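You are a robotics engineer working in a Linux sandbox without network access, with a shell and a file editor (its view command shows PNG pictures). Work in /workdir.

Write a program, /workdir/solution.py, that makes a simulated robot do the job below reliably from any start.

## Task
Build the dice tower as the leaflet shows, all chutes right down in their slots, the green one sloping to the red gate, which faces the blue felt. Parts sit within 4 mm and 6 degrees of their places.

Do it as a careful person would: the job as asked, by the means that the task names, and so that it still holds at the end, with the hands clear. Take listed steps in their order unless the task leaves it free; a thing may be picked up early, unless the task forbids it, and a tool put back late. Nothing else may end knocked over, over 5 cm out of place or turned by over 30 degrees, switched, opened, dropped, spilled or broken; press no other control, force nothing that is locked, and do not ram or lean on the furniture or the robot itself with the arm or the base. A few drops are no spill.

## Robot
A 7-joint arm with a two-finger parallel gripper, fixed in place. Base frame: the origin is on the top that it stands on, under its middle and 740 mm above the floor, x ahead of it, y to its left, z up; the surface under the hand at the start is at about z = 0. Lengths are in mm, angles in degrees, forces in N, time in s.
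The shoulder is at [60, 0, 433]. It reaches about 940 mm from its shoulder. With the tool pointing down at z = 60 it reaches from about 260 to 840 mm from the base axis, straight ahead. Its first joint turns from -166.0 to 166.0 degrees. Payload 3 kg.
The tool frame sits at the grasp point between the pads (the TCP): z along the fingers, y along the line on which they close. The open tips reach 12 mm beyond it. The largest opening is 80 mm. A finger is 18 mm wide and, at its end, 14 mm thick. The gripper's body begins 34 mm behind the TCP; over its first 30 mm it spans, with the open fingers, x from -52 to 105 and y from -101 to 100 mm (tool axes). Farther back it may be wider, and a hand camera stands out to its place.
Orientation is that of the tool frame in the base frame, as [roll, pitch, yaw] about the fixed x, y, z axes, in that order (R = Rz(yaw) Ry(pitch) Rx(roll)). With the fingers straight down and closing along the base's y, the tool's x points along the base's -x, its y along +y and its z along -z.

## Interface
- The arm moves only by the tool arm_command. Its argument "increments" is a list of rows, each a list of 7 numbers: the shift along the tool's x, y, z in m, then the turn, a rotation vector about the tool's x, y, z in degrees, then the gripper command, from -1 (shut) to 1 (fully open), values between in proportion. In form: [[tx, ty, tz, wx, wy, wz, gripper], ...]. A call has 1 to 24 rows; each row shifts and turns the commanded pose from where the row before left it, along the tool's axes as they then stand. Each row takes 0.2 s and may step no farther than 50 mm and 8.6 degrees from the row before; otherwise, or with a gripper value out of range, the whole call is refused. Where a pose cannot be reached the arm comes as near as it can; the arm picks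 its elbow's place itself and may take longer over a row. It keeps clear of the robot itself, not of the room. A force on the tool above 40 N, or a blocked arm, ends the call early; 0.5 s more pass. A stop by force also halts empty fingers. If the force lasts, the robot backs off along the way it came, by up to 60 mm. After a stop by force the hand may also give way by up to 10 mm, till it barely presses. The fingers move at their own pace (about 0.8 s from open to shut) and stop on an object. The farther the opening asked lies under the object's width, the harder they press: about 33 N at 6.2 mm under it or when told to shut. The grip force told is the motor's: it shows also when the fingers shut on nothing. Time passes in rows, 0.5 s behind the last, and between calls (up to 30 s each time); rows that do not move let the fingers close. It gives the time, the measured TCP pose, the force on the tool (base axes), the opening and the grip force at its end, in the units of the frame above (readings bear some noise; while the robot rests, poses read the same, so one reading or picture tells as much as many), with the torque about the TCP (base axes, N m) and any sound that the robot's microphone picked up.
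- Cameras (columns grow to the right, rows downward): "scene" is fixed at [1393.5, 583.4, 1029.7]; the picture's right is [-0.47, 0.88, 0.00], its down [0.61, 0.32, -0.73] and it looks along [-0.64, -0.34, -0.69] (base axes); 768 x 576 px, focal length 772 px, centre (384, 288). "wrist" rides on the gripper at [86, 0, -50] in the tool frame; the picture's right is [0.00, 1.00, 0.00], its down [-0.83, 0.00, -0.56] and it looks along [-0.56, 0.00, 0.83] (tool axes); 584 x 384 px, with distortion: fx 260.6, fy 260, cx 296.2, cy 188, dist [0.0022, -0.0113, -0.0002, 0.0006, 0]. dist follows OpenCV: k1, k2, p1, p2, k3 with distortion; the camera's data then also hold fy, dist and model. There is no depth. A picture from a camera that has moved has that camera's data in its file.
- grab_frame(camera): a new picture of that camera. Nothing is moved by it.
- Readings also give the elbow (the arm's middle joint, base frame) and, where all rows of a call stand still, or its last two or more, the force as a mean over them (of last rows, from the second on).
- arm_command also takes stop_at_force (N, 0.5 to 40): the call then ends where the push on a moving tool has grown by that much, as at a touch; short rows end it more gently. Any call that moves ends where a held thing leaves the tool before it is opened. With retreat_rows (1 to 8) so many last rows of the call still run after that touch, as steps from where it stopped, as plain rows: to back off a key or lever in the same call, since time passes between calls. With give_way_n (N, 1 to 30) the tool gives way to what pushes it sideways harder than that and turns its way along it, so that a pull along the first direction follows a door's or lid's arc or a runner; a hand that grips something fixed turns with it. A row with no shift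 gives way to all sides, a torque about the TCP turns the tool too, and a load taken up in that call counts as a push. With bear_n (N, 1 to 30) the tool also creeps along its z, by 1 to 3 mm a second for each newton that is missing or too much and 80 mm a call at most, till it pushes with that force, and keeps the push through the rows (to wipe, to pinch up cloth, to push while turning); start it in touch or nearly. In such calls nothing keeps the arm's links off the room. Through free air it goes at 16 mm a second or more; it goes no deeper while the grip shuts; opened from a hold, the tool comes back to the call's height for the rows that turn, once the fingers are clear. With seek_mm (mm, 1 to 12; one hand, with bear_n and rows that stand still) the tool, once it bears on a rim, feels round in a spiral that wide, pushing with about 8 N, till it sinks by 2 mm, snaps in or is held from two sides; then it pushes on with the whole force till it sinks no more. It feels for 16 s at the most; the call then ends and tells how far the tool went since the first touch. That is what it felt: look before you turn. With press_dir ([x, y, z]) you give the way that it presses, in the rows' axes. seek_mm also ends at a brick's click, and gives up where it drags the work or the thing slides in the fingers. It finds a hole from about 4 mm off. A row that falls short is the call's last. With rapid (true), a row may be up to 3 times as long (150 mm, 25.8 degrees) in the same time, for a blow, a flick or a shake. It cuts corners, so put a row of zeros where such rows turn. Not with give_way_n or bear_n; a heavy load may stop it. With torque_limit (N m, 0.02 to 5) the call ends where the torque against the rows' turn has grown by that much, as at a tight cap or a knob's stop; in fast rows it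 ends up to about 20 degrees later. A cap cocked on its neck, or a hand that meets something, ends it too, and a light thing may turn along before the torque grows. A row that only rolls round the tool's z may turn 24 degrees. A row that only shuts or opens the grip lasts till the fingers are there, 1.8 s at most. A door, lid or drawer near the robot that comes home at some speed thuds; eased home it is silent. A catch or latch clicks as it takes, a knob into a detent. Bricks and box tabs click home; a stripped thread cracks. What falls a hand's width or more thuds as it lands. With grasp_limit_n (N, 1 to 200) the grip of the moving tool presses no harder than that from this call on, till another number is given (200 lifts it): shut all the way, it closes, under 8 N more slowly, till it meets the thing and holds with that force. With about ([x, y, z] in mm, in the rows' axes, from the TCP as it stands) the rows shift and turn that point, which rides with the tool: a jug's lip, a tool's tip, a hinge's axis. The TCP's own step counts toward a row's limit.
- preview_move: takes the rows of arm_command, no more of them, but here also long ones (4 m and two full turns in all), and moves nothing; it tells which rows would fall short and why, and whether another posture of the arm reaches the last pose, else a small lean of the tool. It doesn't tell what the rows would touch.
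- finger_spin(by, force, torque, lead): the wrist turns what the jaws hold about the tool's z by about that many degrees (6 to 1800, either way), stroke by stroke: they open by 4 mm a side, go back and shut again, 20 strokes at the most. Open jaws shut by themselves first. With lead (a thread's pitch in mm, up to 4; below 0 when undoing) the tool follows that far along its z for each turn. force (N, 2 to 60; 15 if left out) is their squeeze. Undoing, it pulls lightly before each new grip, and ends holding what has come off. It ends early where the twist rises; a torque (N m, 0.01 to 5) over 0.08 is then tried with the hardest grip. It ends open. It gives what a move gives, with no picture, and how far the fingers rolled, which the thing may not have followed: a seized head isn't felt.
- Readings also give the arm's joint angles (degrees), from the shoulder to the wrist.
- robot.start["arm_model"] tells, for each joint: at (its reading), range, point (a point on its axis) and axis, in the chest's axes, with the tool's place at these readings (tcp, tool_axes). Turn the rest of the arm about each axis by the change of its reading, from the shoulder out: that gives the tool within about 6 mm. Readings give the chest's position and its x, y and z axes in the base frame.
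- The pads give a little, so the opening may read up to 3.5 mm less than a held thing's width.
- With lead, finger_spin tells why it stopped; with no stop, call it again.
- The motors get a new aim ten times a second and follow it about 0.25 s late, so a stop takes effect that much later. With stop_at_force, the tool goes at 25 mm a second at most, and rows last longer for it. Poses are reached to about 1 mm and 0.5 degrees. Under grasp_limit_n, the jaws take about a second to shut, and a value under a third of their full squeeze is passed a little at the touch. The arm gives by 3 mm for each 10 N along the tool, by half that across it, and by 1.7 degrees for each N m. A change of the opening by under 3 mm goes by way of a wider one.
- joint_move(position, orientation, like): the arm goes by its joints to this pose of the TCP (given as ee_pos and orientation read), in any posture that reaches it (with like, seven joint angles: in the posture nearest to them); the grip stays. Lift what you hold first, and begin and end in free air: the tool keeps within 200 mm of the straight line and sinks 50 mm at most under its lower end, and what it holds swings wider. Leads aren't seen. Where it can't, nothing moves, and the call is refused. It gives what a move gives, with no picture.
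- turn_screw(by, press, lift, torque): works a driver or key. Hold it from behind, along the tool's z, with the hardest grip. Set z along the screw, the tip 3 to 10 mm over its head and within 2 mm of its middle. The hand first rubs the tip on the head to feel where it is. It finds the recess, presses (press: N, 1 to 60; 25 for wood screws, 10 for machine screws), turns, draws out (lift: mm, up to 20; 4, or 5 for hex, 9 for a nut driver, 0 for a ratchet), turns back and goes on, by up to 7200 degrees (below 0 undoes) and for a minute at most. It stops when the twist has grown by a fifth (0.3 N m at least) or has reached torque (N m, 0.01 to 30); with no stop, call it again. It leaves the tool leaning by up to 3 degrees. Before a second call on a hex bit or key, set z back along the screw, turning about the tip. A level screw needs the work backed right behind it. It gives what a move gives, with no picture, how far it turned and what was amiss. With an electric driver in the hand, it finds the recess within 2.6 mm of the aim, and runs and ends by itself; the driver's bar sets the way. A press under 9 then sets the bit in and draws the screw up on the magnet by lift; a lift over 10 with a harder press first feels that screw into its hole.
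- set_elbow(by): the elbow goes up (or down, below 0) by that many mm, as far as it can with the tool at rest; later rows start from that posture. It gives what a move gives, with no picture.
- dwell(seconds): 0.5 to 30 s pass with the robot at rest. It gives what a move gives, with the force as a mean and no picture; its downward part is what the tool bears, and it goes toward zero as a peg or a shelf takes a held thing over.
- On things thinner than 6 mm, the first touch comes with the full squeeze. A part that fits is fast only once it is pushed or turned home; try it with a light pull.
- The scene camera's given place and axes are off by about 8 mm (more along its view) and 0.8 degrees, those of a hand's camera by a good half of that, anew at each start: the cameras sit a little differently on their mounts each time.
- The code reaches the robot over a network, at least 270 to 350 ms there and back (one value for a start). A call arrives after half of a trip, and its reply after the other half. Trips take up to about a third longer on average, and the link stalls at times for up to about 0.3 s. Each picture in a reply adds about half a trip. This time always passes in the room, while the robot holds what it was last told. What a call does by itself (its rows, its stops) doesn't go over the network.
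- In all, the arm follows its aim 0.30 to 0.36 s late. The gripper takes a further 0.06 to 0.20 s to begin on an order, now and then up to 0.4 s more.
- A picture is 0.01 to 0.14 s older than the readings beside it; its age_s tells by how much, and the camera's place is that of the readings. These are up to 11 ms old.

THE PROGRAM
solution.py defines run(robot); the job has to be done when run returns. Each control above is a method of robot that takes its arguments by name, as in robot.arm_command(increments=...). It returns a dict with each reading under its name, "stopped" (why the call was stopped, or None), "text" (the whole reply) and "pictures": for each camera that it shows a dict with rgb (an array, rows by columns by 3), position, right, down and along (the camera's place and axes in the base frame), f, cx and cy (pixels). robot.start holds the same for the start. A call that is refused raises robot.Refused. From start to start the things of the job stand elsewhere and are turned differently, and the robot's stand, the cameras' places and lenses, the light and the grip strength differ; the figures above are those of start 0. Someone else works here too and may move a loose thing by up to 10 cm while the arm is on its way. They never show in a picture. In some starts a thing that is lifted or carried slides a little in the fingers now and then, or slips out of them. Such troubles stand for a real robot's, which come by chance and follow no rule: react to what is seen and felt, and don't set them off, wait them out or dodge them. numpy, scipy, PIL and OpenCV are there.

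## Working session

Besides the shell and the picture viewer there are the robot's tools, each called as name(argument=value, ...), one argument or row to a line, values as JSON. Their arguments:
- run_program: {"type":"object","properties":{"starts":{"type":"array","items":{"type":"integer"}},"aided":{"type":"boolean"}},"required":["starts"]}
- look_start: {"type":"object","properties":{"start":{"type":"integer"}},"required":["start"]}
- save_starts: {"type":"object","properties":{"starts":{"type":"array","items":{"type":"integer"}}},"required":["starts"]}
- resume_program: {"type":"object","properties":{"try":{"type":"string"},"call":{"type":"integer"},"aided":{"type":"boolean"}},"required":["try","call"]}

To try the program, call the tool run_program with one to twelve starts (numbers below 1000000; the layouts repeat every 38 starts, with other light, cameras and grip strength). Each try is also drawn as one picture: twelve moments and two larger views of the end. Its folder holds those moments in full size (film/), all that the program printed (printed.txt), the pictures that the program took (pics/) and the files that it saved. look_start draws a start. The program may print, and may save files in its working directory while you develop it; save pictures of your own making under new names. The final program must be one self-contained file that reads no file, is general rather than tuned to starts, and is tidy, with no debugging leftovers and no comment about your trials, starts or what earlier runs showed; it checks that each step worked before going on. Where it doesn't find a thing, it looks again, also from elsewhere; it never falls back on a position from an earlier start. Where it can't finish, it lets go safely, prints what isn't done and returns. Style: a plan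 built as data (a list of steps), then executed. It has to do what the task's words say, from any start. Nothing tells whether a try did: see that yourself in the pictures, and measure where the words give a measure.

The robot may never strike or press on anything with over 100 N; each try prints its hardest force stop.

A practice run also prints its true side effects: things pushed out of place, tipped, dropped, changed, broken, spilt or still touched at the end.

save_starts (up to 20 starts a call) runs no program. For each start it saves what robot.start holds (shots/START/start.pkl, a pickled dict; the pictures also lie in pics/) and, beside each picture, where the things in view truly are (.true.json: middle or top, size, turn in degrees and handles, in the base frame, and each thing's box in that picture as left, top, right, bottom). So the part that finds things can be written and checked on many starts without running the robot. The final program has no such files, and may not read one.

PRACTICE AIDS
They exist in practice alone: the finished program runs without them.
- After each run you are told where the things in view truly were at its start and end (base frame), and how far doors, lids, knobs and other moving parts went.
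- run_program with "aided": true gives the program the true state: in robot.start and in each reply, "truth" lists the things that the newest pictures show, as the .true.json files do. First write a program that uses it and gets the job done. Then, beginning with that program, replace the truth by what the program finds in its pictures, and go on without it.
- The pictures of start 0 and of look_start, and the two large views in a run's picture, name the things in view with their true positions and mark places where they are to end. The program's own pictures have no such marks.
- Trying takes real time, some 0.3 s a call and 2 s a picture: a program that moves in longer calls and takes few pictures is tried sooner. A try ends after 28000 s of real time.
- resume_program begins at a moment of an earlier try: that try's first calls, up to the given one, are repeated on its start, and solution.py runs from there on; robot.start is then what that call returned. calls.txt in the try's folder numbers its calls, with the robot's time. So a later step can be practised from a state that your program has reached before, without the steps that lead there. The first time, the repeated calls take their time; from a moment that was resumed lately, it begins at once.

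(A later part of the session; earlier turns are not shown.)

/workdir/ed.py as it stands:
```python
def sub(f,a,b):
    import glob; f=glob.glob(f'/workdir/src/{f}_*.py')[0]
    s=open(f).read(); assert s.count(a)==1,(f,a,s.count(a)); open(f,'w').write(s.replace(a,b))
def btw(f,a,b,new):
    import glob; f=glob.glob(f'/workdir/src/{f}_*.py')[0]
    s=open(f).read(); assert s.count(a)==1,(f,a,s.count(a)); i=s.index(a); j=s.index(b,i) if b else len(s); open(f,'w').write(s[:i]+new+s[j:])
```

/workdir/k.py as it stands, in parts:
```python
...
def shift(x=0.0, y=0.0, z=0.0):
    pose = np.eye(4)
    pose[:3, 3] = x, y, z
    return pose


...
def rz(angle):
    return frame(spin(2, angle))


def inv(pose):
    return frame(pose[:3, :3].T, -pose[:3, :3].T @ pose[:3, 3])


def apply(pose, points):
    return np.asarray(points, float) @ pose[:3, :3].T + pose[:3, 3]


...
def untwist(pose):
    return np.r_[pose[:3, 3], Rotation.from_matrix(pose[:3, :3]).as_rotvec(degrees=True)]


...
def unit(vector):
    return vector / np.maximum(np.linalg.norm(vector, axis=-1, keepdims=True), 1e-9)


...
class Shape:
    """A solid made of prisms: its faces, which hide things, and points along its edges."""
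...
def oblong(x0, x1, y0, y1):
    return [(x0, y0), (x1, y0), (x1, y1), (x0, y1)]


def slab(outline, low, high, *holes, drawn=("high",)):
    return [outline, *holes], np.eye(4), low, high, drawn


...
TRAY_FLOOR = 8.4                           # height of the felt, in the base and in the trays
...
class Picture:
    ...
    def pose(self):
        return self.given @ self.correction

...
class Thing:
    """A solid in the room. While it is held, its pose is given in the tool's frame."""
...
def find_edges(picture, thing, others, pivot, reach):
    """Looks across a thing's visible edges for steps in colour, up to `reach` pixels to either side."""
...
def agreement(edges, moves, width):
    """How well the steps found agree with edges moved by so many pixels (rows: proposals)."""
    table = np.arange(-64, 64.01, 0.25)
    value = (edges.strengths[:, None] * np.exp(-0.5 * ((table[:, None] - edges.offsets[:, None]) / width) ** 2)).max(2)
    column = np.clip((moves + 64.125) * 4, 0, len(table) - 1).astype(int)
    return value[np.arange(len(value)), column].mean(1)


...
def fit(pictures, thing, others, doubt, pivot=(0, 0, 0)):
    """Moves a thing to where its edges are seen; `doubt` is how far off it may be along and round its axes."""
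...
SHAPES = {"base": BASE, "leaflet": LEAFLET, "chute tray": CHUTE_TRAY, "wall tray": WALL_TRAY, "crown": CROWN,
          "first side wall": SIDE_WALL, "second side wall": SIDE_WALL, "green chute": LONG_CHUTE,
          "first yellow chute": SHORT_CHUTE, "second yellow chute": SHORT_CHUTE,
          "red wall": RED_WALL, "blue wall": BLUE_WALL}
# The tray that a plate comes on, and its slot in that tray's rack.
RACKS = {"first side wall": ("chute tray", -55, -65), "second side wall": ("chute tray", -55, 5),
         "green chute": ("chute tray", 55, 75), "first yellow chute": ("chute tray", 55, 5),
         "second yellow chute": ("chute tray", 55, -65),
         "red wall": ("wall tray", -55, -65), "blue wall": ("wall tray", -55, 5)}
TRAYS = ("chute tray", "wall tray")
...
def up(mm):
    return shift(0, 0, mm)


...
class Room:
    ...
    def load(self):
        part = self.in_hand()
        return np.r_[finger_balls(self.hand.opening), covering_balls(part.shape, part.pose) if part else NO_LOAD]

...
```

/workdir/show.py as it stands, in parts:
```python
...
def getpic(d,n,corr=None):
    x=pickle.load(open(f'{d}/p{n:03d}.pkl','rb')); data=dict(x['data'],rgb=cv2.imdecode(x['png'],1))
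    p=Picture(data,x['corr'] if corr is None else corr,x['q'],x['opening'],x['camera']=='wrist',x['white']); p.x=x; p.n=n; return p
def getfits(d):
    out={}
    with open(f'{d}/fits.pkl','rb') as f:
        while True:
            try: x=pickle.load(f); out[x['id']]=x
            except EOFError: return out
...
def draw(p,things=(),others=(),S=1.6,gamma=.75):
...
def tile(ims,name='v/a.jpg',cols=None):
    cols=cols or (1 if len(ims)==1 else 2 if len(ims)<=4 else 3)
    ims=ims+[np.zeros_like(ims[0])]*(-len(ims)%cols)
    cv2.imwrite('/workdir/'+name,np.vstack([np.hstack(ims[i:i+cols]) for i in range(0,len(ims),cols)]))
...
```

View /workdir/v/a.jpg

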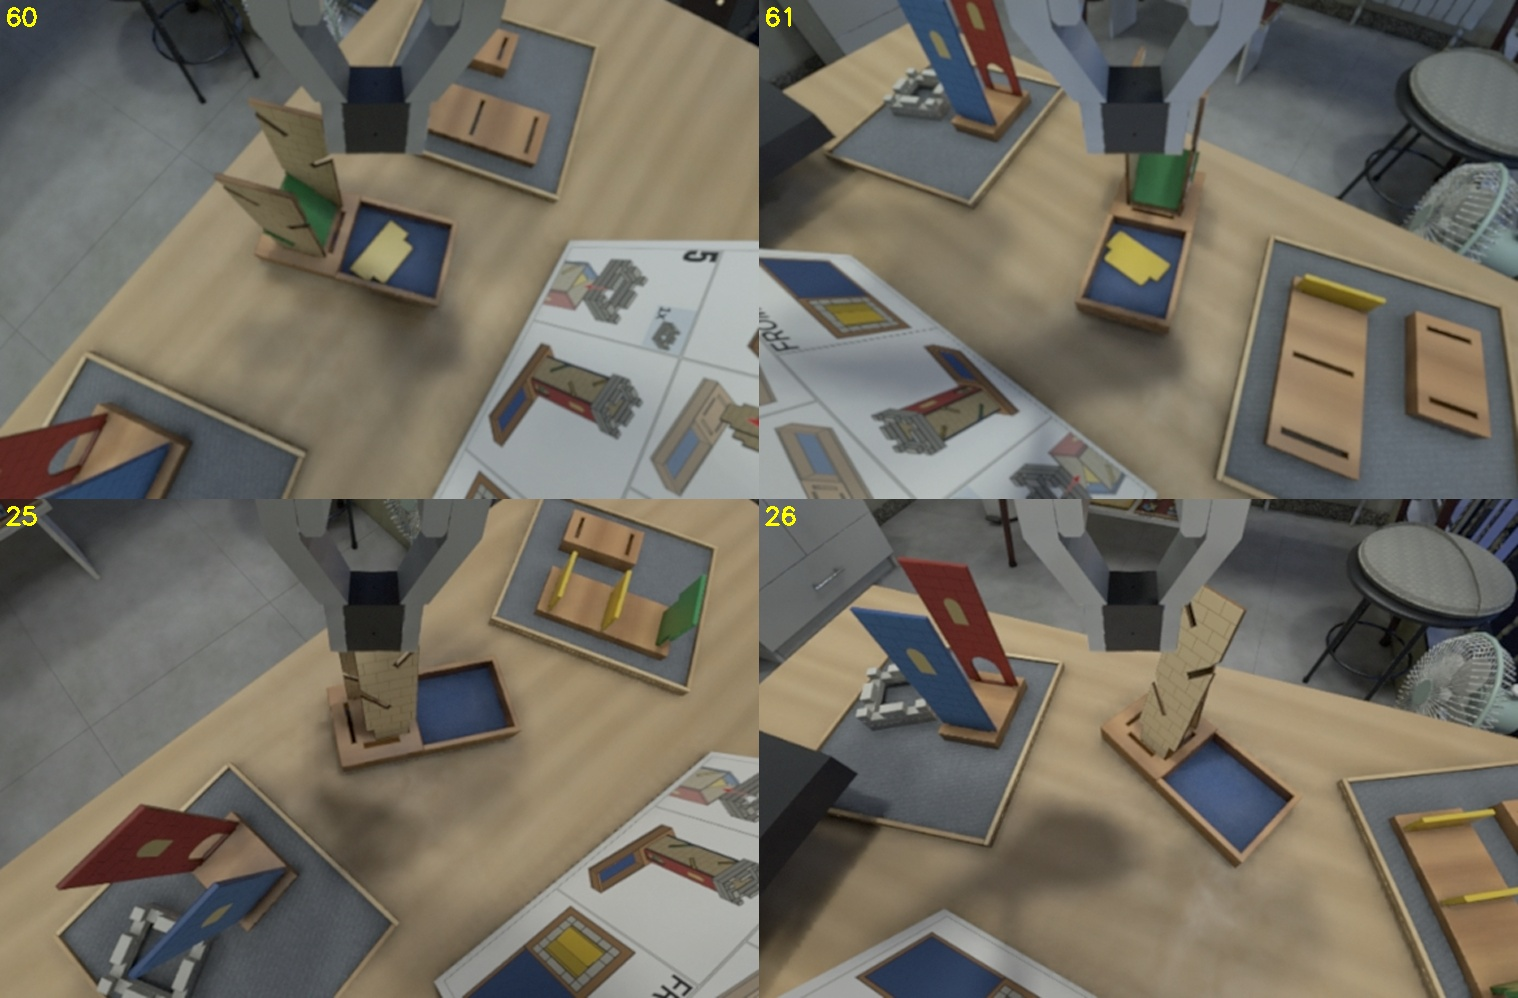

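```bash
cd /workdir && for d in runs/02[0-9]* runs/03*; do n=$(grep -c REFUSED $d/trace.txt 2>/dev/null); [ "${n:-0}" -gt 0 ] && echo $d $n && grep REFUSED $d/trace.txt | head -2 | cut -c1-200; done; cat dset.py; cat t_v.py | head -40
```

```text
runs/023_start69 4
[276] REFUSED joint_move it found no way there; nothing moved [-43.7  62.2 112.6 162.2 -60.   70.1 -50.3] [-45.65  57.81  96.12 171.02 -78.32  59.17 -45.  ]
[282] REFUSED joint_move it found no way there; nothing moved [-45.6  59.2 114.2 162.8 -57.8  67.4 -50.4] [-46.72  53.14  97.88 171.51 -75.94  54.68 -45.  ]
runs/024_start73 1
[210] REFUSED joint_move it found no way there; nothing moved [102.3  21.1 -91.6 150.8  30.3  71.   17.7] [ 90.31 -12.65 -63.85 140.7    9.08  64.44 -10.24]
runs/024_start75 1
[132] REFUSED joint_move it found no way there; nothing moved [  4.2  29.9  -9.5 147.4  56.7   5.5  74.5] [-17.18  15.47   3.93 141.35  59.68  42.69 -27.18]
runs/025_start71 2
[168] REFUSED joint_move it found no way there; nothing moved [ 66.1 -17.3 -43.  146.   92.8   1.5 -11.9] [ 61.6   16.82 -29.51 135.06   6.54  39.69 -29.  ]
[205] REFUSED joint_move it found no way there; nothing moved [  58.2   17.7  -69.8  139.2 -140.1  -29.7  101.6] [ 51.02  23.54 -41.57 121.84 -92.41  12.74  94.11]
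runs/026_start24 1
[119] REFUSED joint_move it found no way there; nothing moved [-55.1  21.5  49.  144.1  95.3 -20.5  10. ] [-43.86  35.63  21.93 114.71  53.82  44.57 -49.44]
runs/026_start85 1
[122] REFUSED joint_move it found no way there; nothing moved [ 15.3  21.6 -15.2 159.2 -90.1  -5.7  51.1] [ 16.04   6.56   7.67 157.35 -30.31  27.22  10.14]
runs/027_start101 1
[230] REFUSED joint_move it found no way there; nothing moved [ -37.8   29.9   64.7  121.6  -15.2   59.4 -146.1] [-3.44 72.8  28.3  70.44 43.96 50.61 56.  ]
runs/027_start109 3
[104] REFUSED joint_move it found no way there; nothing moved [  65.7  -33.3  -79.8  164.1  121.3  -29.  -182.7] [  73.54  -25.4   -48.83  151.91   91.48  -11.6  -118.61]
[105] REFUSED joint_move it found no way there; nothing moved [  76.4  -23.6  -53.9  143.8  122.6  -11.5 -152.1] [ 71.98  -7.28 -43.3  148.49  -0.37  27.85 -27.95]
runs/027_start111 1
[154] REFUSED joint_move it found no way there; nothing moved [  63.3   17.5   -4.8  162.7   94.7    1.6 -137. ] [ 37.38   7.59   3.45 162.86 122.24  38.93 -79.  ]
runs/029_start207 1
[82] REFUSED joint_move it found no way there; nothing moved [ 24.2 -12.9 -27.8 158.8 131.2  -1.9 -29.7] [ 41.18  19.23 -32.19 132.64   0.98  33.84 -74.  ]
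runs/033_start124 2
[167] REFUSED joint_move it found no way there; nothing moved [ 39.6  -8.2   5.1 151.5  -5.4  38.  -68.8] [131.16 -66.17 -72.27 169.64 -47.51  90.62  43.  ]
[382] REFUSED joint_move it found no way there; nothing moved [-30.6 -21.   17.5 164.3  30.1  27.2 -75.2] [-46.31  27.79  74.12 170.59 124.48 -22.56  92.  ]
runs/033_start129 6
[80] REFUSED joint_move it found no way there; nothing moved [   6.3  -12.9    8.5  166.7  150.1   -7.6 -178.1] [  66.09  -21.25  -39.32  168.55   43.74   -0.35 -107.48]
[81] REFUSED joint_move it found no way there; nothing moved [ 104.3  -32.3  -71.6  150.   116.8  -20.8 -185.2] [  75.25   -8.    -45.71  142.71   74.11    4.   -139.6 ]
runs/033_start130 2
[47] REFUSED joint_move it found no way there; nothing moved [  77.7  -27.7  -80.2  161.9  124.2  -25.1 -169.5] [  65.2   -11.72  -47.67  157.86   76.76   -3.95 -121.75]
[48] REFUSED joint_move it found no way there; nothing moved [  94.   -20.   -75.9  147.5  112.1  -14.6 -162.9] [ 52.71   4.25 -15.13 153.82  29.32  17.21 -74.  ]
runs/033_start131 1
[84] REFUSED joint_move it found no way there; nothing moved [ 25.6 -13.5 -28.8 159.1 129.9  -2.3 -28.1] [ 41.51  19.02 -32.46 132.97   1.01  33.73 -74.  ]
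from show import *
def drops(prefix='024'):
    out=[]
    for d in sorted(glob.glob(f'/workdir/runs/{prefix}_*')):
        try: f=open(d+'/drops.pkl','rb')
        except FileNotFoundError: continue
        while True:
            try: out.append(dict(pickle.load(f),d=d))
            except EOFError: break
    return out
if __name__=='__main__':
    ims=[]
    for i,r in enumerate(drops()):
        p=getpic(r['d'],(r['close']+r['over'])[1 if len(r['close'])>1 else 0])
        im=(255*(p.rgb[:,:,::-1]/255)**.75).astype(np.uint8)[::-1,::-1][90:330,150:430].copy()
        cv2.putText(im,f"{i} {r['name'][:10]} t{r['truth']['tilt'] if r['truth'] else '?'}",(3,14),0,.5,(0,255,255),1); ims.append(cv2.resize(im,(224,192)))
    tile(ims,cols=8)
from show import *
ims=[]
for s,n in ((108,103),(108,105),(108,106),(109,81),(109,82),(109,99)):
    p=getpic(rundir(f'027_start{s}'),n); im=draw(p,S=1.0); m=p.colours()[COLOURS.index('stone')][::-1,::-1]
    im2=(im*.4+255*.6*m[...,None]*[1,0,1]).astype(np.uint8); ims+=[cv2.resize(im,(438,288)),cv2.resize(im2,(438,288))]
tile(ims,cols=4)
```

```bash
cd /workdir && cat > t_tray.py <<'E'
from show import *
import re,os,k
S=[]
if os.path.exists('/tmp/tray.pkl'): S=pickle.load(open('/tmp/tray.pkl','rb'))
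else:
  for d in sorted(glob.glob('/workdir/runs/02[79]*')+glob.glob('/workdir/runs/033*')):
    tr={}
    for f in sorted(glob.glob(d+'/p0*.pkl'))[:14]:
        T=pickle.load(open(f,'rb'))['truth']
        if T is None: continue
        T=T['things'] if isinstance(T,dict) else T
        for t in T: tr.setdefault(t['name'],t)
    F=getfits(d)
    for name,tn in (('wall tray','tower wall tray'),('chute tray','tower chute tray')):
        t=tr[tn]; true=shift(*t['centre'][:2])@rz(t['yaw']); f=[f for f in F.values() if f['name']==name][0]
        S.append((name,getpic(d,f['pics'][-1],f['corr']),true,f['before']))
  pickle.dump(S,open('/tmp/tray.pkl','wb'))
def shapes(drawn,wr=(-92,-18),rd=("high",),x=125,y=130,t=5,h=12):
    T=(slab(oblong(-x,x,-y,y),0,h,oblong(t-x,x-t,t-y,y-t),drawn=drawn),slab(oblong(t-x,x-t,t-y,y-t),0,TRAY_FLOOR,drawn=()))
    return {'chute tray':Shape(*T,slab(oblong(19,91,-78,88),8,18,drawn=rd),slab(oblong(-87,-23,-78,18),8,26,drawn=rd),step=8),'wall tray':Shape(*T,slab(oblong(*wr,-78,18),8,26,drawn=rd),step=8)}
def test(tag,sh,occ):
    for nm in TRAYS:
        E=[]
        for name,p,true,b in S:
            if name!=nm: continue
            th=Thing(name,sh[name],b); others=[Thing(n,SHAPES[n],b@shift(x,y,8.4)) for n,(tr,x,y) in RACKS.items() if tr==name and occ]
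            q=fit([p],th,others,(5,5,0,0,0,2.5)).quality; E.append(np.r_[untwist(inv(true)@th.pose)[[0,1,5]],q])
        E=np.array(E); print(tag,nm,E.mean(0).round(2),E.std(0).round(2),np.abs(E).max(0).round(2))
if __name__=='__main__':
    test('old',shapes(("high",)),0); test('occ',shapes(("high",)),1); test('low',shapes(("high","low")),0); test('lowocc',shapes(("high","low")),1)
    tile([draw(p,[Thing(n,SHAPES[n],t)],S=2.5)[200:760,330:1130] for n,p,t,b in S[:4]])
E
python3 t_tray.py
```

```text
old chute tray [-0.15 -0.75 -0.01  0.67] [1.07 1.46 0.4  0.04] [2.32 4.06 0.8  0.76]
old wall tray [-2.07 -0.99 -0.14  0.68] [2.2  1.14 0.46 0.08] [5.54 5.66 1.14 0.78]
occ chute tray [-0.12 -0.62 -0.01  0.75] [1.02 1.9  0.4  0.06] [2.3  7.26 0.78 0.85]
occ wall tray [-2.22 -0.88 -0.14  0.78] [2.08 0.83 0.45 0.07] [5.54 2.26 1.11 0.88]
low chute tray [-0.44 -0.6  -0.03  0.67] [1.36 1.42 0.4  0.04] [2.93 3.97 0.8  0.76]
low wall tray [ 0.08 -0.89 -0.15  0.66] [1.94 0.84 0.45 0.07] [5.08 2.3  1.18 0.76]
lowocc chute tray [-0.6  -0.61 -0.03  0.74] [1.42 1.43 0.41 0.06] [3.6  4.01 0.77 0.85]
lowocc wall tray [-0.1  -0.88 -0.14  0.75] [2.14 0.84 0.45 0.06] [5.58 2.33 1.18 0.88]
```

View /workdir/v/a.jpg

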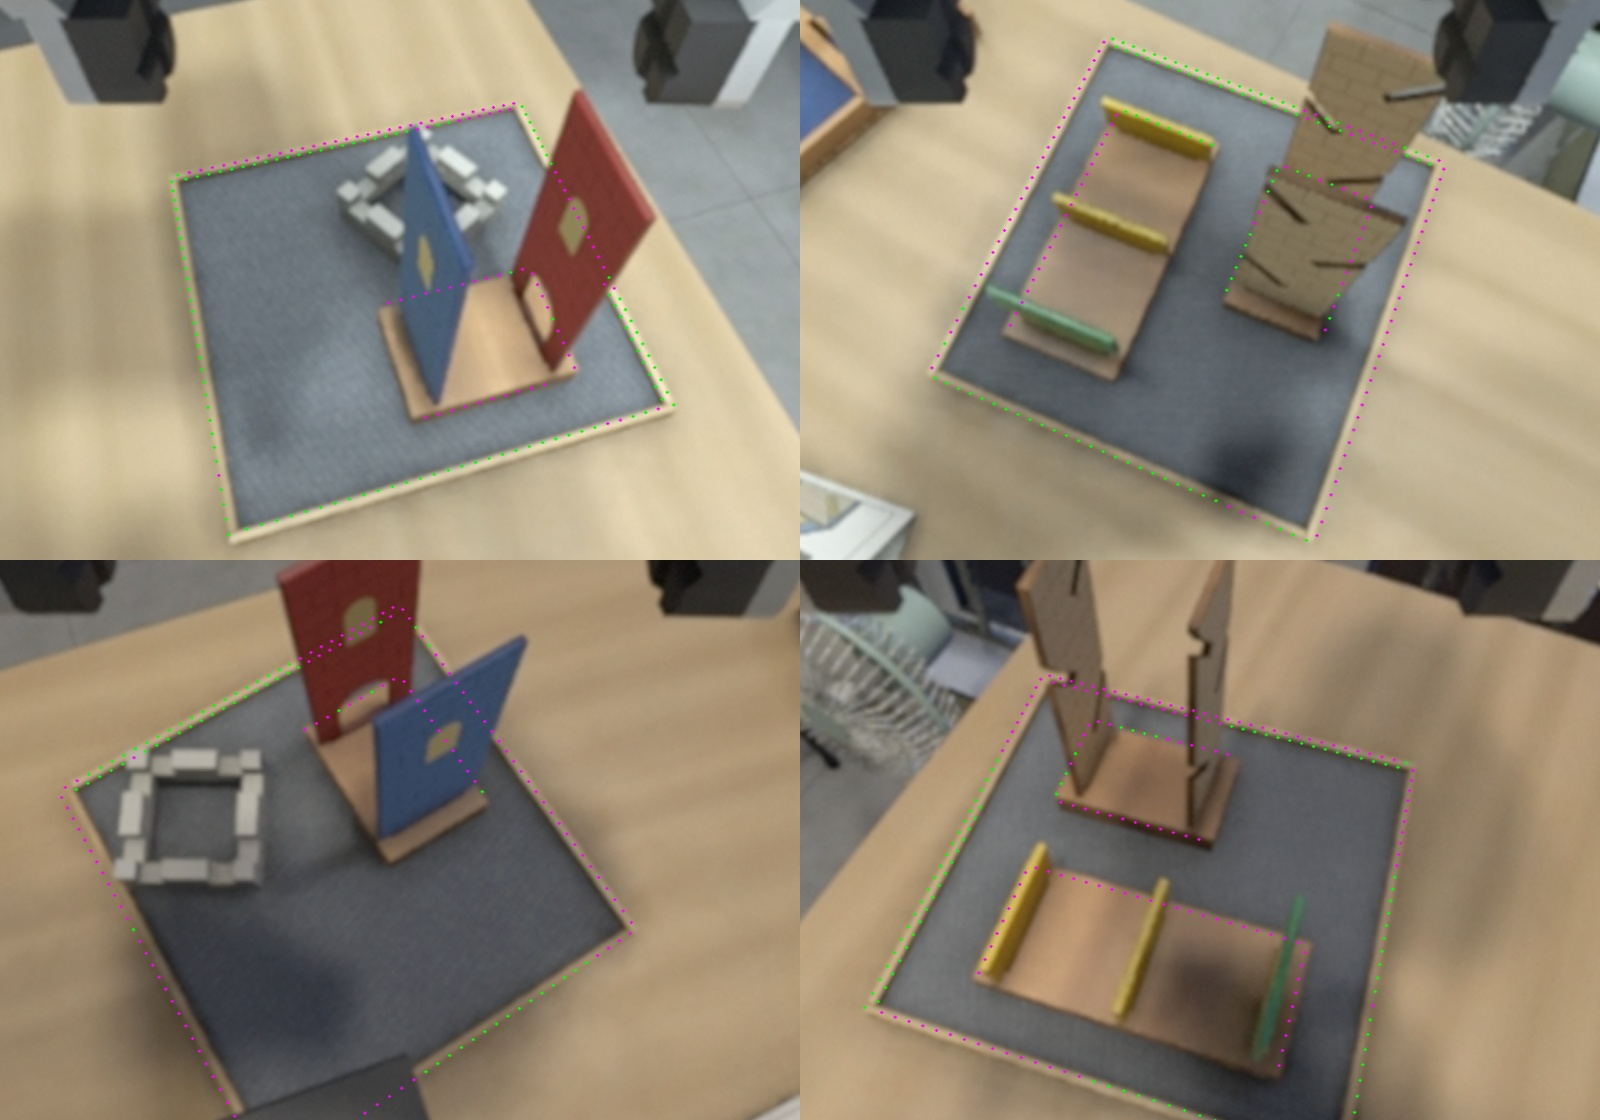

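```bash
cd /workdir && cat > t_tray2.py <<'E'
from show import *
import re,os,k
if os.path.exists('/tmp/tray2.pkl'): S=pickle.load(open('/tmp/tray2.pkl','rb'))
else:
  S=[]
  for d in sorted(glob.glob('/workdir/runs/029*')):
    tr={}
    for f in sorted(glob.glob(d+'/p0*.pkl'))[:14]:
        T=pickle.load(open(f,'rb'))['truth']
        if T is None: continue
        T=T['things'] if isinstance(T,dict) else T
        for t in T: tr.setdefault(t['name'],t)
    F=getfits(d)
    for name,tn,parts in (('wall tray','tower wall tray',('red wall','blue wall','crown')),('chute tray','tower chute tray',('second side wall','green chute','second yellow chute'))):
        t=tr[tn]; true=shift(*t['centre'][:2])@rz(t['yaw'])
        ns=[[f for f in F.values() if f['name']==name][0]['pics'][-1]]
        for pn in parts:
            fs=[f for f in F.values() if f['name']==pn and f['pics'][-1]>10]
            if fs: ns.append(fs[0]['pics'][-1])
        for n in ns:
            p=getpic(d,n); S.append((name,p,true,[Thing(m,SHAPES[m],po) for m,(po,h) in p.x['things'].items() if po is not None and not h and m not in TRAYS]))
  pickle.dump(S,open('/tmp/tray2.pkl','wb'))
def score(name,sh):
    v=[]
    for nm,p,t,o in S:
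        if nm!=name and name: continue
        e=find_edges(p,Thing('t',sh,t),[x for x in o if np.linalg.norm(x.pose[:2,3]-t[:2,3])<200],np.zeros(3),4)
        if e is not None: v.append((agreement(e,np.zeros((1,len(e.offsets))),1.2)[0],len(e.offsets)))
    v=np.array(v); return (v[:,0]*v[:,1]).sum()/v[:,1].sum()
def line(a,b,z,out):
    # one top edge with outward side
    class L: pass
    s=L(); t=np.linspace(.1,.9,9)[:,None]; s.points=np.c_[np.array(a)*(1-t)+np.array(b)*t,np.full(9,z)]
    s.tangents=np.tile(unit(np.r_[np.array(b,float)-a,0]),(9,1)); s.first_normal=np.tile(np.r_[out,0.],(9,1)); s.second_normal=np.tile(Z,(9,1)); s.depths=np.full(9,1000.); s.hides=lambda e,p: np.zeros(len(p),bool)
    return s
def edge(tag,name,axis,val,sgn,lo,hi,z,far):
    best=[]
    for zz in z:
        row=[]
        for v in val+np.arange(-6,6.1,1.):
            a,b=((v,lo),(v,hi)) if axis==0 else ((lo,v),(hi,v)); sh=line(a,b,zz,np.eye(2)[axis]*sgn); tot=0;n=0
            for nm,p,t,o in S:
                if name and nm!=name: continue
                eye=apply(inv(t),p.pose[:3,3])
                if far and (eye[axis]-v)*sgn>0: continue
                e=find_edges(p,Thing('t',sh,t),[],np.zeros(3),3)
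                if e is not None: tot+=agreement(e,np.zeros((1,len(e.offsets))),1.)[0]*len(e.offsets); n+=len(e.offsets)
            row.append((tot/max(n,1),v,zz))
        best.append(max(row))
    print(tag,' '.join(f'z{z}:{v:.0f}({s:.2f})' for s,v,z in best),flush=True)
for name,(x0,x1,y0,y1),zs in (('chute tray',(19,91,-78,88),(16,18,20)),('chute tray',(-87,-23,-78,18),(24,26,28)),('wall tray',(-92,-18,-78,18),(24,26,28))):
    edge(f'{name} x {x0}',name,0,x0,-1,y0,y1,zs,0); edge(f'{name} x {x1}',name,0,x1,1,y0,y1,zs,0)
    edge(f'{name} y {y0}',name,1,y0,-1,x0,x1,zs,0); edge(f'{name} y {y1}',name,1,y1,1,x0,x1,zs,0)
for s in (-1,1):
    edge(f'inner x {s}',None,0,s*120,-s,-120,120,(8.4,10,12,14,16),1); edge(f'inner y {s}',None,1,s*125,-s,-120,120,(8.4,10,12,14,16),1)
E
time python3 t_tray2.py
```

```text
chute tray x 19 z16:14(0.53) z18:17(0.58) z20:17(0.65)
chute tray x 91 z16:94(0.51) z18:92(0.59) z20:92(0.65)
chute tray y -78 z16:-79(0.49) z18:-80(0.50) z20:-81(0.50)
chute tray y 88 z16:82(0.39) z18:94(0.37) z20:90(0.48)
chute tray x -87 z24:-87(0.51) z26:-85(0.60) z28:-85(0.44)
chute tray x -23 z24:-26(0.64) z26:-25(0.67) z28:-25(0.53)
chute tray y -78 z24:-80(0.52) z26:-80(0.56) z28:-81(0.41)
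chute tray y 18 z24:20(0.46) z26:20(0.63) z28:20(0.55)
wall tray x -92 z24:-90(0.68) z26:-91(0.68) z28:-91(0.70)
wall tray x -18 z24:-20(0.45) z26:-21(0.47) z28:-22(0.37)
wall tray y -78 z24:-80(0.54) z26:-80(0.62) z28:-80(0.50)
wall tray y 18 z24:19(0.56) z26:20(0.57) z28:20(0.54)
inner x -1 z8.4:-125(0.82) z10:-125(0.83) z12:-125(0.82) z14:-125(0.80) z16:-121(0.80)
inner y -1 z8.4:-131(0.60) z10:-131(0.60) z12:-125(0.61) z14:-131(0.61) z16:-126(0.61)
inner x 1 z8.4:124(0.85) z10:124(0.86) z12:124(0.86) z14:120(0.89) z16:120(0.89)
inner y 1 z8.4:123(0.59) z10:124(0.65) z12:124(0.67) z14:125(0.66) z16:125(0.66)
real	1m11.218s
user	1m9.442s
sys	0m1.473s
```

```bash
cd /workdir && python3 - <<'E'
src=open('t_tray2.py').read().split("for name,(x0")[0]; exec(src)
name='chute tray'; zs=(18,19,20,21,22,23,24)
edge('x0',name,0,17.5,-1,-80,90,zs,0); edge('x1',name,0,92.5,1,-80,90,zs,0); edge('y0',name,1,-80,-1,18,92,zs,0); edge('y1',name,1,90,1,18,92,zs,0)
zs=(12,13,14,15,16,17,18)
for s in (-1,1):
    edge(f'inner x {s}',None,0,s*120,-s,-120,120,zs,0); edge(f'inner y {s}',None,1,s*125,-s,-120,120,zs,0)
    edge(f'outer x {s}',None,0,s*125,s,-120,120,zs,0); edge(f'outer y {s}',None,1,s*130,s,-120,120,zs,0)
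E
grep -h "put down False 9.6" -A12 runs/0[23]*/trace.txt | grep "feel True" | awk '{print $0}' | cut -c1-100 | head -30
```

```text
x0 z18:16(0.58) z19:16(0.63) z20:18(0.64) z21:18(0.59) z22:16(0.51) z23:16(0.50) z24:16(0.48)
x1 z18:92(0.59) z19:92(0.63) z20:92(0.61) z21:92(0.56) z22:92(0.48) z23:92(0.42) z24:92(0.38)
y0 z18:-80(0.50) z19:-81(0.51) z20:-81(0.51) z21:-81(0.46) z22:-80(0.44) z23:-80(0.41) z24:-80(0.38)
y1 z18:94(0.37) z19:90(0.44) z20:90(0.49) z21:90(0.44) z22:90(0.41) z23:90(0.40) z24:90(0.39)
inner x -1 z12:-121(0.70) z13:-121(0.74) z14:-120(0.70) z15:-120(0.66) z16:-121(0.63) z17:-121(0.60) z18:-121(0.58)
inner y -1 z12:-126(0.57) z13:-125(0.61) z14:-125(0.62) z15:-125(0.58) z16:-125(0.54) z17:-124(0.52) z18:-124(0.50)
outer x -1 z12:-121(0.70) z13:-121(0.74) z14:-120(0.70) z15:-120(0.66) z16:-121(0.63) z17:-121(0.60) z18:-121(0.58)
outer y -1 z12:-126(0.57) z13:-125(0.61) z14:-125(0.62) z15:-125(0.58) z16:-125(0.54) z17:-124(0.52) z18:-124(0.50)
inner x 1 z12:120(0.71) z13:120(0.77) z14:119(0.74) z15:118(0.71) z16:117(0.68) z17:116(0.64) z18:115(0.60)
inner y 1 z12:125(0.55) z13:125(0.60) z14:125(0.58) z15:124(0.55) z16:124(0.50) z17:124(0.47) z18:124(0.46)
outer x 1 z12:120(0.71) z13:120(0.77) z14:119(0.74) z15:119(0.70) z16:119(0.59) z17:119(0.55) z18:119(0.55)
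outer y 1 z12:125(0.55) z13:125(0.60) z14:125(0.58) z15:124(0.55) z16:124(0.50) z17:124(0.47) z18:124(0.46)
[296] feel True [0. 0.] 3.03 [1.14 0.5  3.03 0.13 0.02 0.3 ]
[349] feel True [0. 0.] 7.77 [ 0.24  0.61  7.77  0.17 -0.02 -0.05]
[352] feel True [-1.2  0. ] 9.11 [-1.72  1.05  9.11  0.17 -0.02 -0.05]
[353] feel True [1.2 0. ] 9.51 [ 1.28  1.49  9.51  0.17 -0.07 -0.04]
[354] feel True [-2.4  0. ] 6.28 [-1.77  1.2   6.28  0.07 -0.07 -0.04]
[180] feel True [0. 0.] 0.20 [ 0.68  0.23  0.2  -0.16  0.05  0.19]
[315] feel True [0. 0.] 8.04 [ 0.96  0.86  8.04 -0.07 -0.09 -0.06]
[318] feel True [0. 0.] 1.76 [ 0.84  0.52  1.76 -0.18 -0.04  0.02]
[282] feel True [0. 0.] 10.20 [ 1.01 -0.33 10.2   0.15  0.02 -0.2 ]
[285] feel True [-1.2  0. ] 9.40 [-0.51 -1.29  9.4   0.15  0.02 -0.2 ]
[286] feel True [1.2 0. ] 9.40 [ 1.47 -1.19  9.4   0.15  0.02 -0.2 ]
[287] feel True [-2.4  0. ] 9.50 [-1.81 -1.17  9.5   0.15  0.02 -0.2 ]
[371] feel True [0. 0.] 11.64 [ 0.31 -0.64 11.64  0.15  0.01  0.24]
[374] feel True [-1.2  0. ] 9.63 [-1.1  -0.52  9.63  0.15  0.01  0.24]
[375] feel True [1.2 0. ] 9.73 [ 1.53 -0.7   9.73  0.15  0.01  0.24]
[376] feel True [-2.4  0. ] 9.64 [-1.93 -1.05  9.64  0.15  0.01  0.24]
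[365] feel True [0. 0.] 0.60 [ 0.53 -1.27  0.6   0.05  0.01  0.13]
[320] feel True [0. 0.] 57.07 [-0.25 -0.06 57.07 -0.84  1.94 -0.24]
[330] feel True [0. 0.] 30.53 [ 0.35 -0.99 30.53 -0.14  0.04 -0.05]
[333] feel True [0. 0.] 7.48 [-0.6  -0.66  7.48 -0.04  0.24 -0.05]
[334] feel True [-1.2  0. ] 5.98 [-1.38 -0.57  5.98 -0.04  0.34 -0.05]
[193] feel True [0. 0.] -0.07 [-0.18  0.39 -0.07  0.06 -0.1   0.1 ]
[172] feel True [0. 0.] 11.00 [ 0.4   0.1  11.   -0.43 -0.1  -0.12]
[175] feel True [-1.2  0. ] 9.66 [-1.03  1.29  9.66  0.27  0.11 -0.01]
[176] feel True [1.2 0. ] 9.04 [ 0.92  0.53  9.04  0.17  0.18 -0.04]
[177] feel True [-2.4  0. ] 9.56 [-3.31  1.28  9.56  0.27  0.11 -0.01]
[346] feel True [0. 0.] 11.26 [ 0.38  1.01 11.26 -0.17 -0.14 -0.18]
[349] feel True [-1.2  0. ] 9.80 [-1.42  0.75  9.8  -0.27 -0.13 -0.08]
[350] feel True [1.2 0. ] 9.88 [ 1.28  0.82  9.88 -0.17 -0.14 -0.08]
[351] feel True [-2.4  0. ] 9.77 [-2.76  0.46  9.77 -0.17 -0.14 -0.18]
```

```bash
cd /workdir && python3 - <<'E'
from ed import sub,btw
sub('d','''TRAY = (slab(oblong(-125, 125, -130, 130), 0, 12,''','''TRAY = (slab(oblong(-125, 125, -130, 130), 0, 13.3,''')
sub('d','slab(oblong(19, 91, -78, 88), 8, 18), slab(oblong(-87, -23, -78, 18), 8, 26)','slab(oblong(17.5, 92.5, -80, 90), 8, 20), slab(oblong(-85, -25, -80, 20), 8, 26)')
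sub('d','slab(oblong(-92, -18, -78, 18), 8, 26)','slab(oblong(-90, -20, -80, 20), 8, 26)')
sub('g','(thing.pose @ up(6), np.array([125, 130, 6])','(thing.pose @ up(6), np.array([125, 130, 7])')
sub('g','np.array([37, 48, 13])','np.array([35, 50, 13])')
sub('g','[TRAY_FLOOR, 12, 18, 26, 27.5]','[TRAY_FLOOR, 13.3, 20, 26, 27.5]')
sub('i','END_WALLS else 9.6','END_WALLS else 11.6')
sub('e','(40, -30), 18)','(40, -30), 20)')
E
python3 dev.py; python3 - <<'E'
from t_tray import *
test('new',SHAPES,0); test('newocc',SHAPES,1)
E
```

```text
new chute tray [-0.06 -0.51  0.    0.73] [0.72 1.57 0.41 0.05] [1.45 4.7  0.83 0.81]
new wall tray [-1.63 -0.58 -0.17  0.69] [2.27 0.83 0.46 0.08] [6.29 2.29 1.3  0.78]
newocc chute tray [-0.05 -0.5   0.01  0.81] [0.72 1.57 0.41 0.05] [1.53 4.68 0.84 0.89]
newocc wall tray [-1.87 -0.72 -0.16  0.79] [2.41 1.18 0.45 0.08] [6.29 5.75 1.29 0.9 ]
```

```bash
cd /workdir && wc -l src/* && cat ed.py && cat dev.py && cat final.py
```

```text
   101 src/a_geom.py
   119 src/b_kin.py
   154 src/c_plan.py
   165 src/d_kit.py
   414 src/e_vision.py
   114 src/f_hand.py
   347 src/g_room.py
   134 src/h_grips.py
   355 src/i_handle.py
   277 src/j_build.py
    45 src/k_plan.py
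  2225 total
def sub(f,a,b):
    import glob; f=glob.glob(f'/workdir/src/{f}_*.py')[0]
    s=open(f).read(); assert s.count(a)==1,(f,a,s.count(a)); open(f,'w').write(s.replace(a,b))
def btw(f,a,b,new):
    import glob; f=glob.glob(f'/workdir/src/{f}_*.py')[0]
    s=open(f).read(); assert s.count(a)==1,(f,a,s.count(a)); i=s.index(a); j=s.index(b,i) if b else len(s); open(f,'w').write(s[:i]+new+s[j:])
"""dev.py [last step] [run folder, step to resume]"""
import sys,glob,base64,pickle,os
src=''.join(open(f).read() for f in sorted(glob.glob('/workdir/src/[a-z]_*.py')))
open('/workdir/k.py','w').write(src+'\ndef trace(*a): pass\n')
last=int(sys.argv[1]) if len(sys.argv)>1 else 99
tail=open('/workdir/dev_tail.py').read()+f'\n_LAST={last}\n'
if len(sys.argv)>3:
    d=glob.glob(f'/workdir/runs/{sys.argv[2]}*')[0]; raw=open(f'{d}/ck{sys.argv[3]}.pkl','rb').read()
    if len(sys.argv)>4:
        import re
        ck=pickle.loads(raw); x=pickle.load(open(f'{d}/p{int(sys.argv[4]):03d}.pkl','rb'))
        ck['calls']=int(re.search(r'\[(\d+)\] pic %s '%sys.argv[4],open(d+'/trace.txt').read())[1]); ck['pics']=int(sys.argv[4]); ck['aim']=x['pose']; ck['jaws']=-1. if x['opening']<13 else x['opening']/40-1
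        for n,(pose,held) in x['things'].items():
            if held: ck['d'].setdefault('slots',{})[n]=ck['things'][n]['pose']; ck['d']['racked'].discard(n)
            ck['things'][n].update(pose=pose,held=held)
        if 'CALL' in os.environ: ck['calls']=int(os.environ['CALL']); ck['aim']=None
        raw=pickle.dumps(ck)
    tail+=f'_RESUME=pickle.loads(base64.b64decode({base64.b64encode(raw)!r}))\n'
    if int(d.split('/')[-1][:3])<=15 and int(sys.argv[3])>=5: tail+='_OFF=1\n'
    print('resume',d,'call',pickle.loads(raw)['calls'])
else: tail+='_RESUME=None\n'
tail+=f'_PATCH={os.environ.get("PATCH","")!r}\n'
tail+=f'_DROP={os.environ.get("DROP",0)}\n'
open('/workdir/solution.py','w').write(src+tail)
compile(src+tail,'s','exec')
"""final.py: builds the clean solution.py"""
import glob,re,ast
src=''.join(open(f).read() for f in sorted(glob.glob('/workdir/src/[a-z]_*.py')))
src=''.join(l for l in src.splitlines(True) if not re.match(r'\s*trace\(.*\)\s*$',l))
assert 'trace' not in src
src=re.sub(r'\n{4,}','\n\n\n',src)
src=re.sub(r'\n\n\n(    )',r'\n\n\1',src)
tree=ast.parse(src)
names=[n.id for n in ast.walk(tree) if isinstance(n,ast.Name) and isinstance(n.ctx,ast.Load)]+[n.attr for n in ast.walk(tree) if isinstance(n,ast.Attribute)]
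for n in ast.walk(tree):
    if isinstance(n,(ast.FunctionDef,ast.ClassDef)) and n.name not in names and not n.name.startswith('__') and n.name!='run': print('unused def',n.name)
    if isinstance(n,ast.Name) and isinstance(n.ctx,ast.Store) and n.id not in names and n.id!='_': print('unused name',n.id,n.lineno)
    if isinstance(n,ast.FunctionDef):
        loads={m.id for m in ast.walk(n) if isinstance(m,ast.Name) and isinstance(m.ctx,ast.Load)}
        for m in ast.walk(n):
            if isinstance(m,ast.Name) and isinstance(m.ctx,ast.Store) and m.id not in loads and m.id!='_': print('unused local',n.name,m.id,m.lineno)
        for a in n.args.args:
            if a.arg not in loads and a.arg!='self': print('unused arg',n.name,a.arg)
open('/workdir/solution.py','w').write(src)
print(len(src.splitlines()),'lines; longest',max(map(len,src.splitlines())))
```

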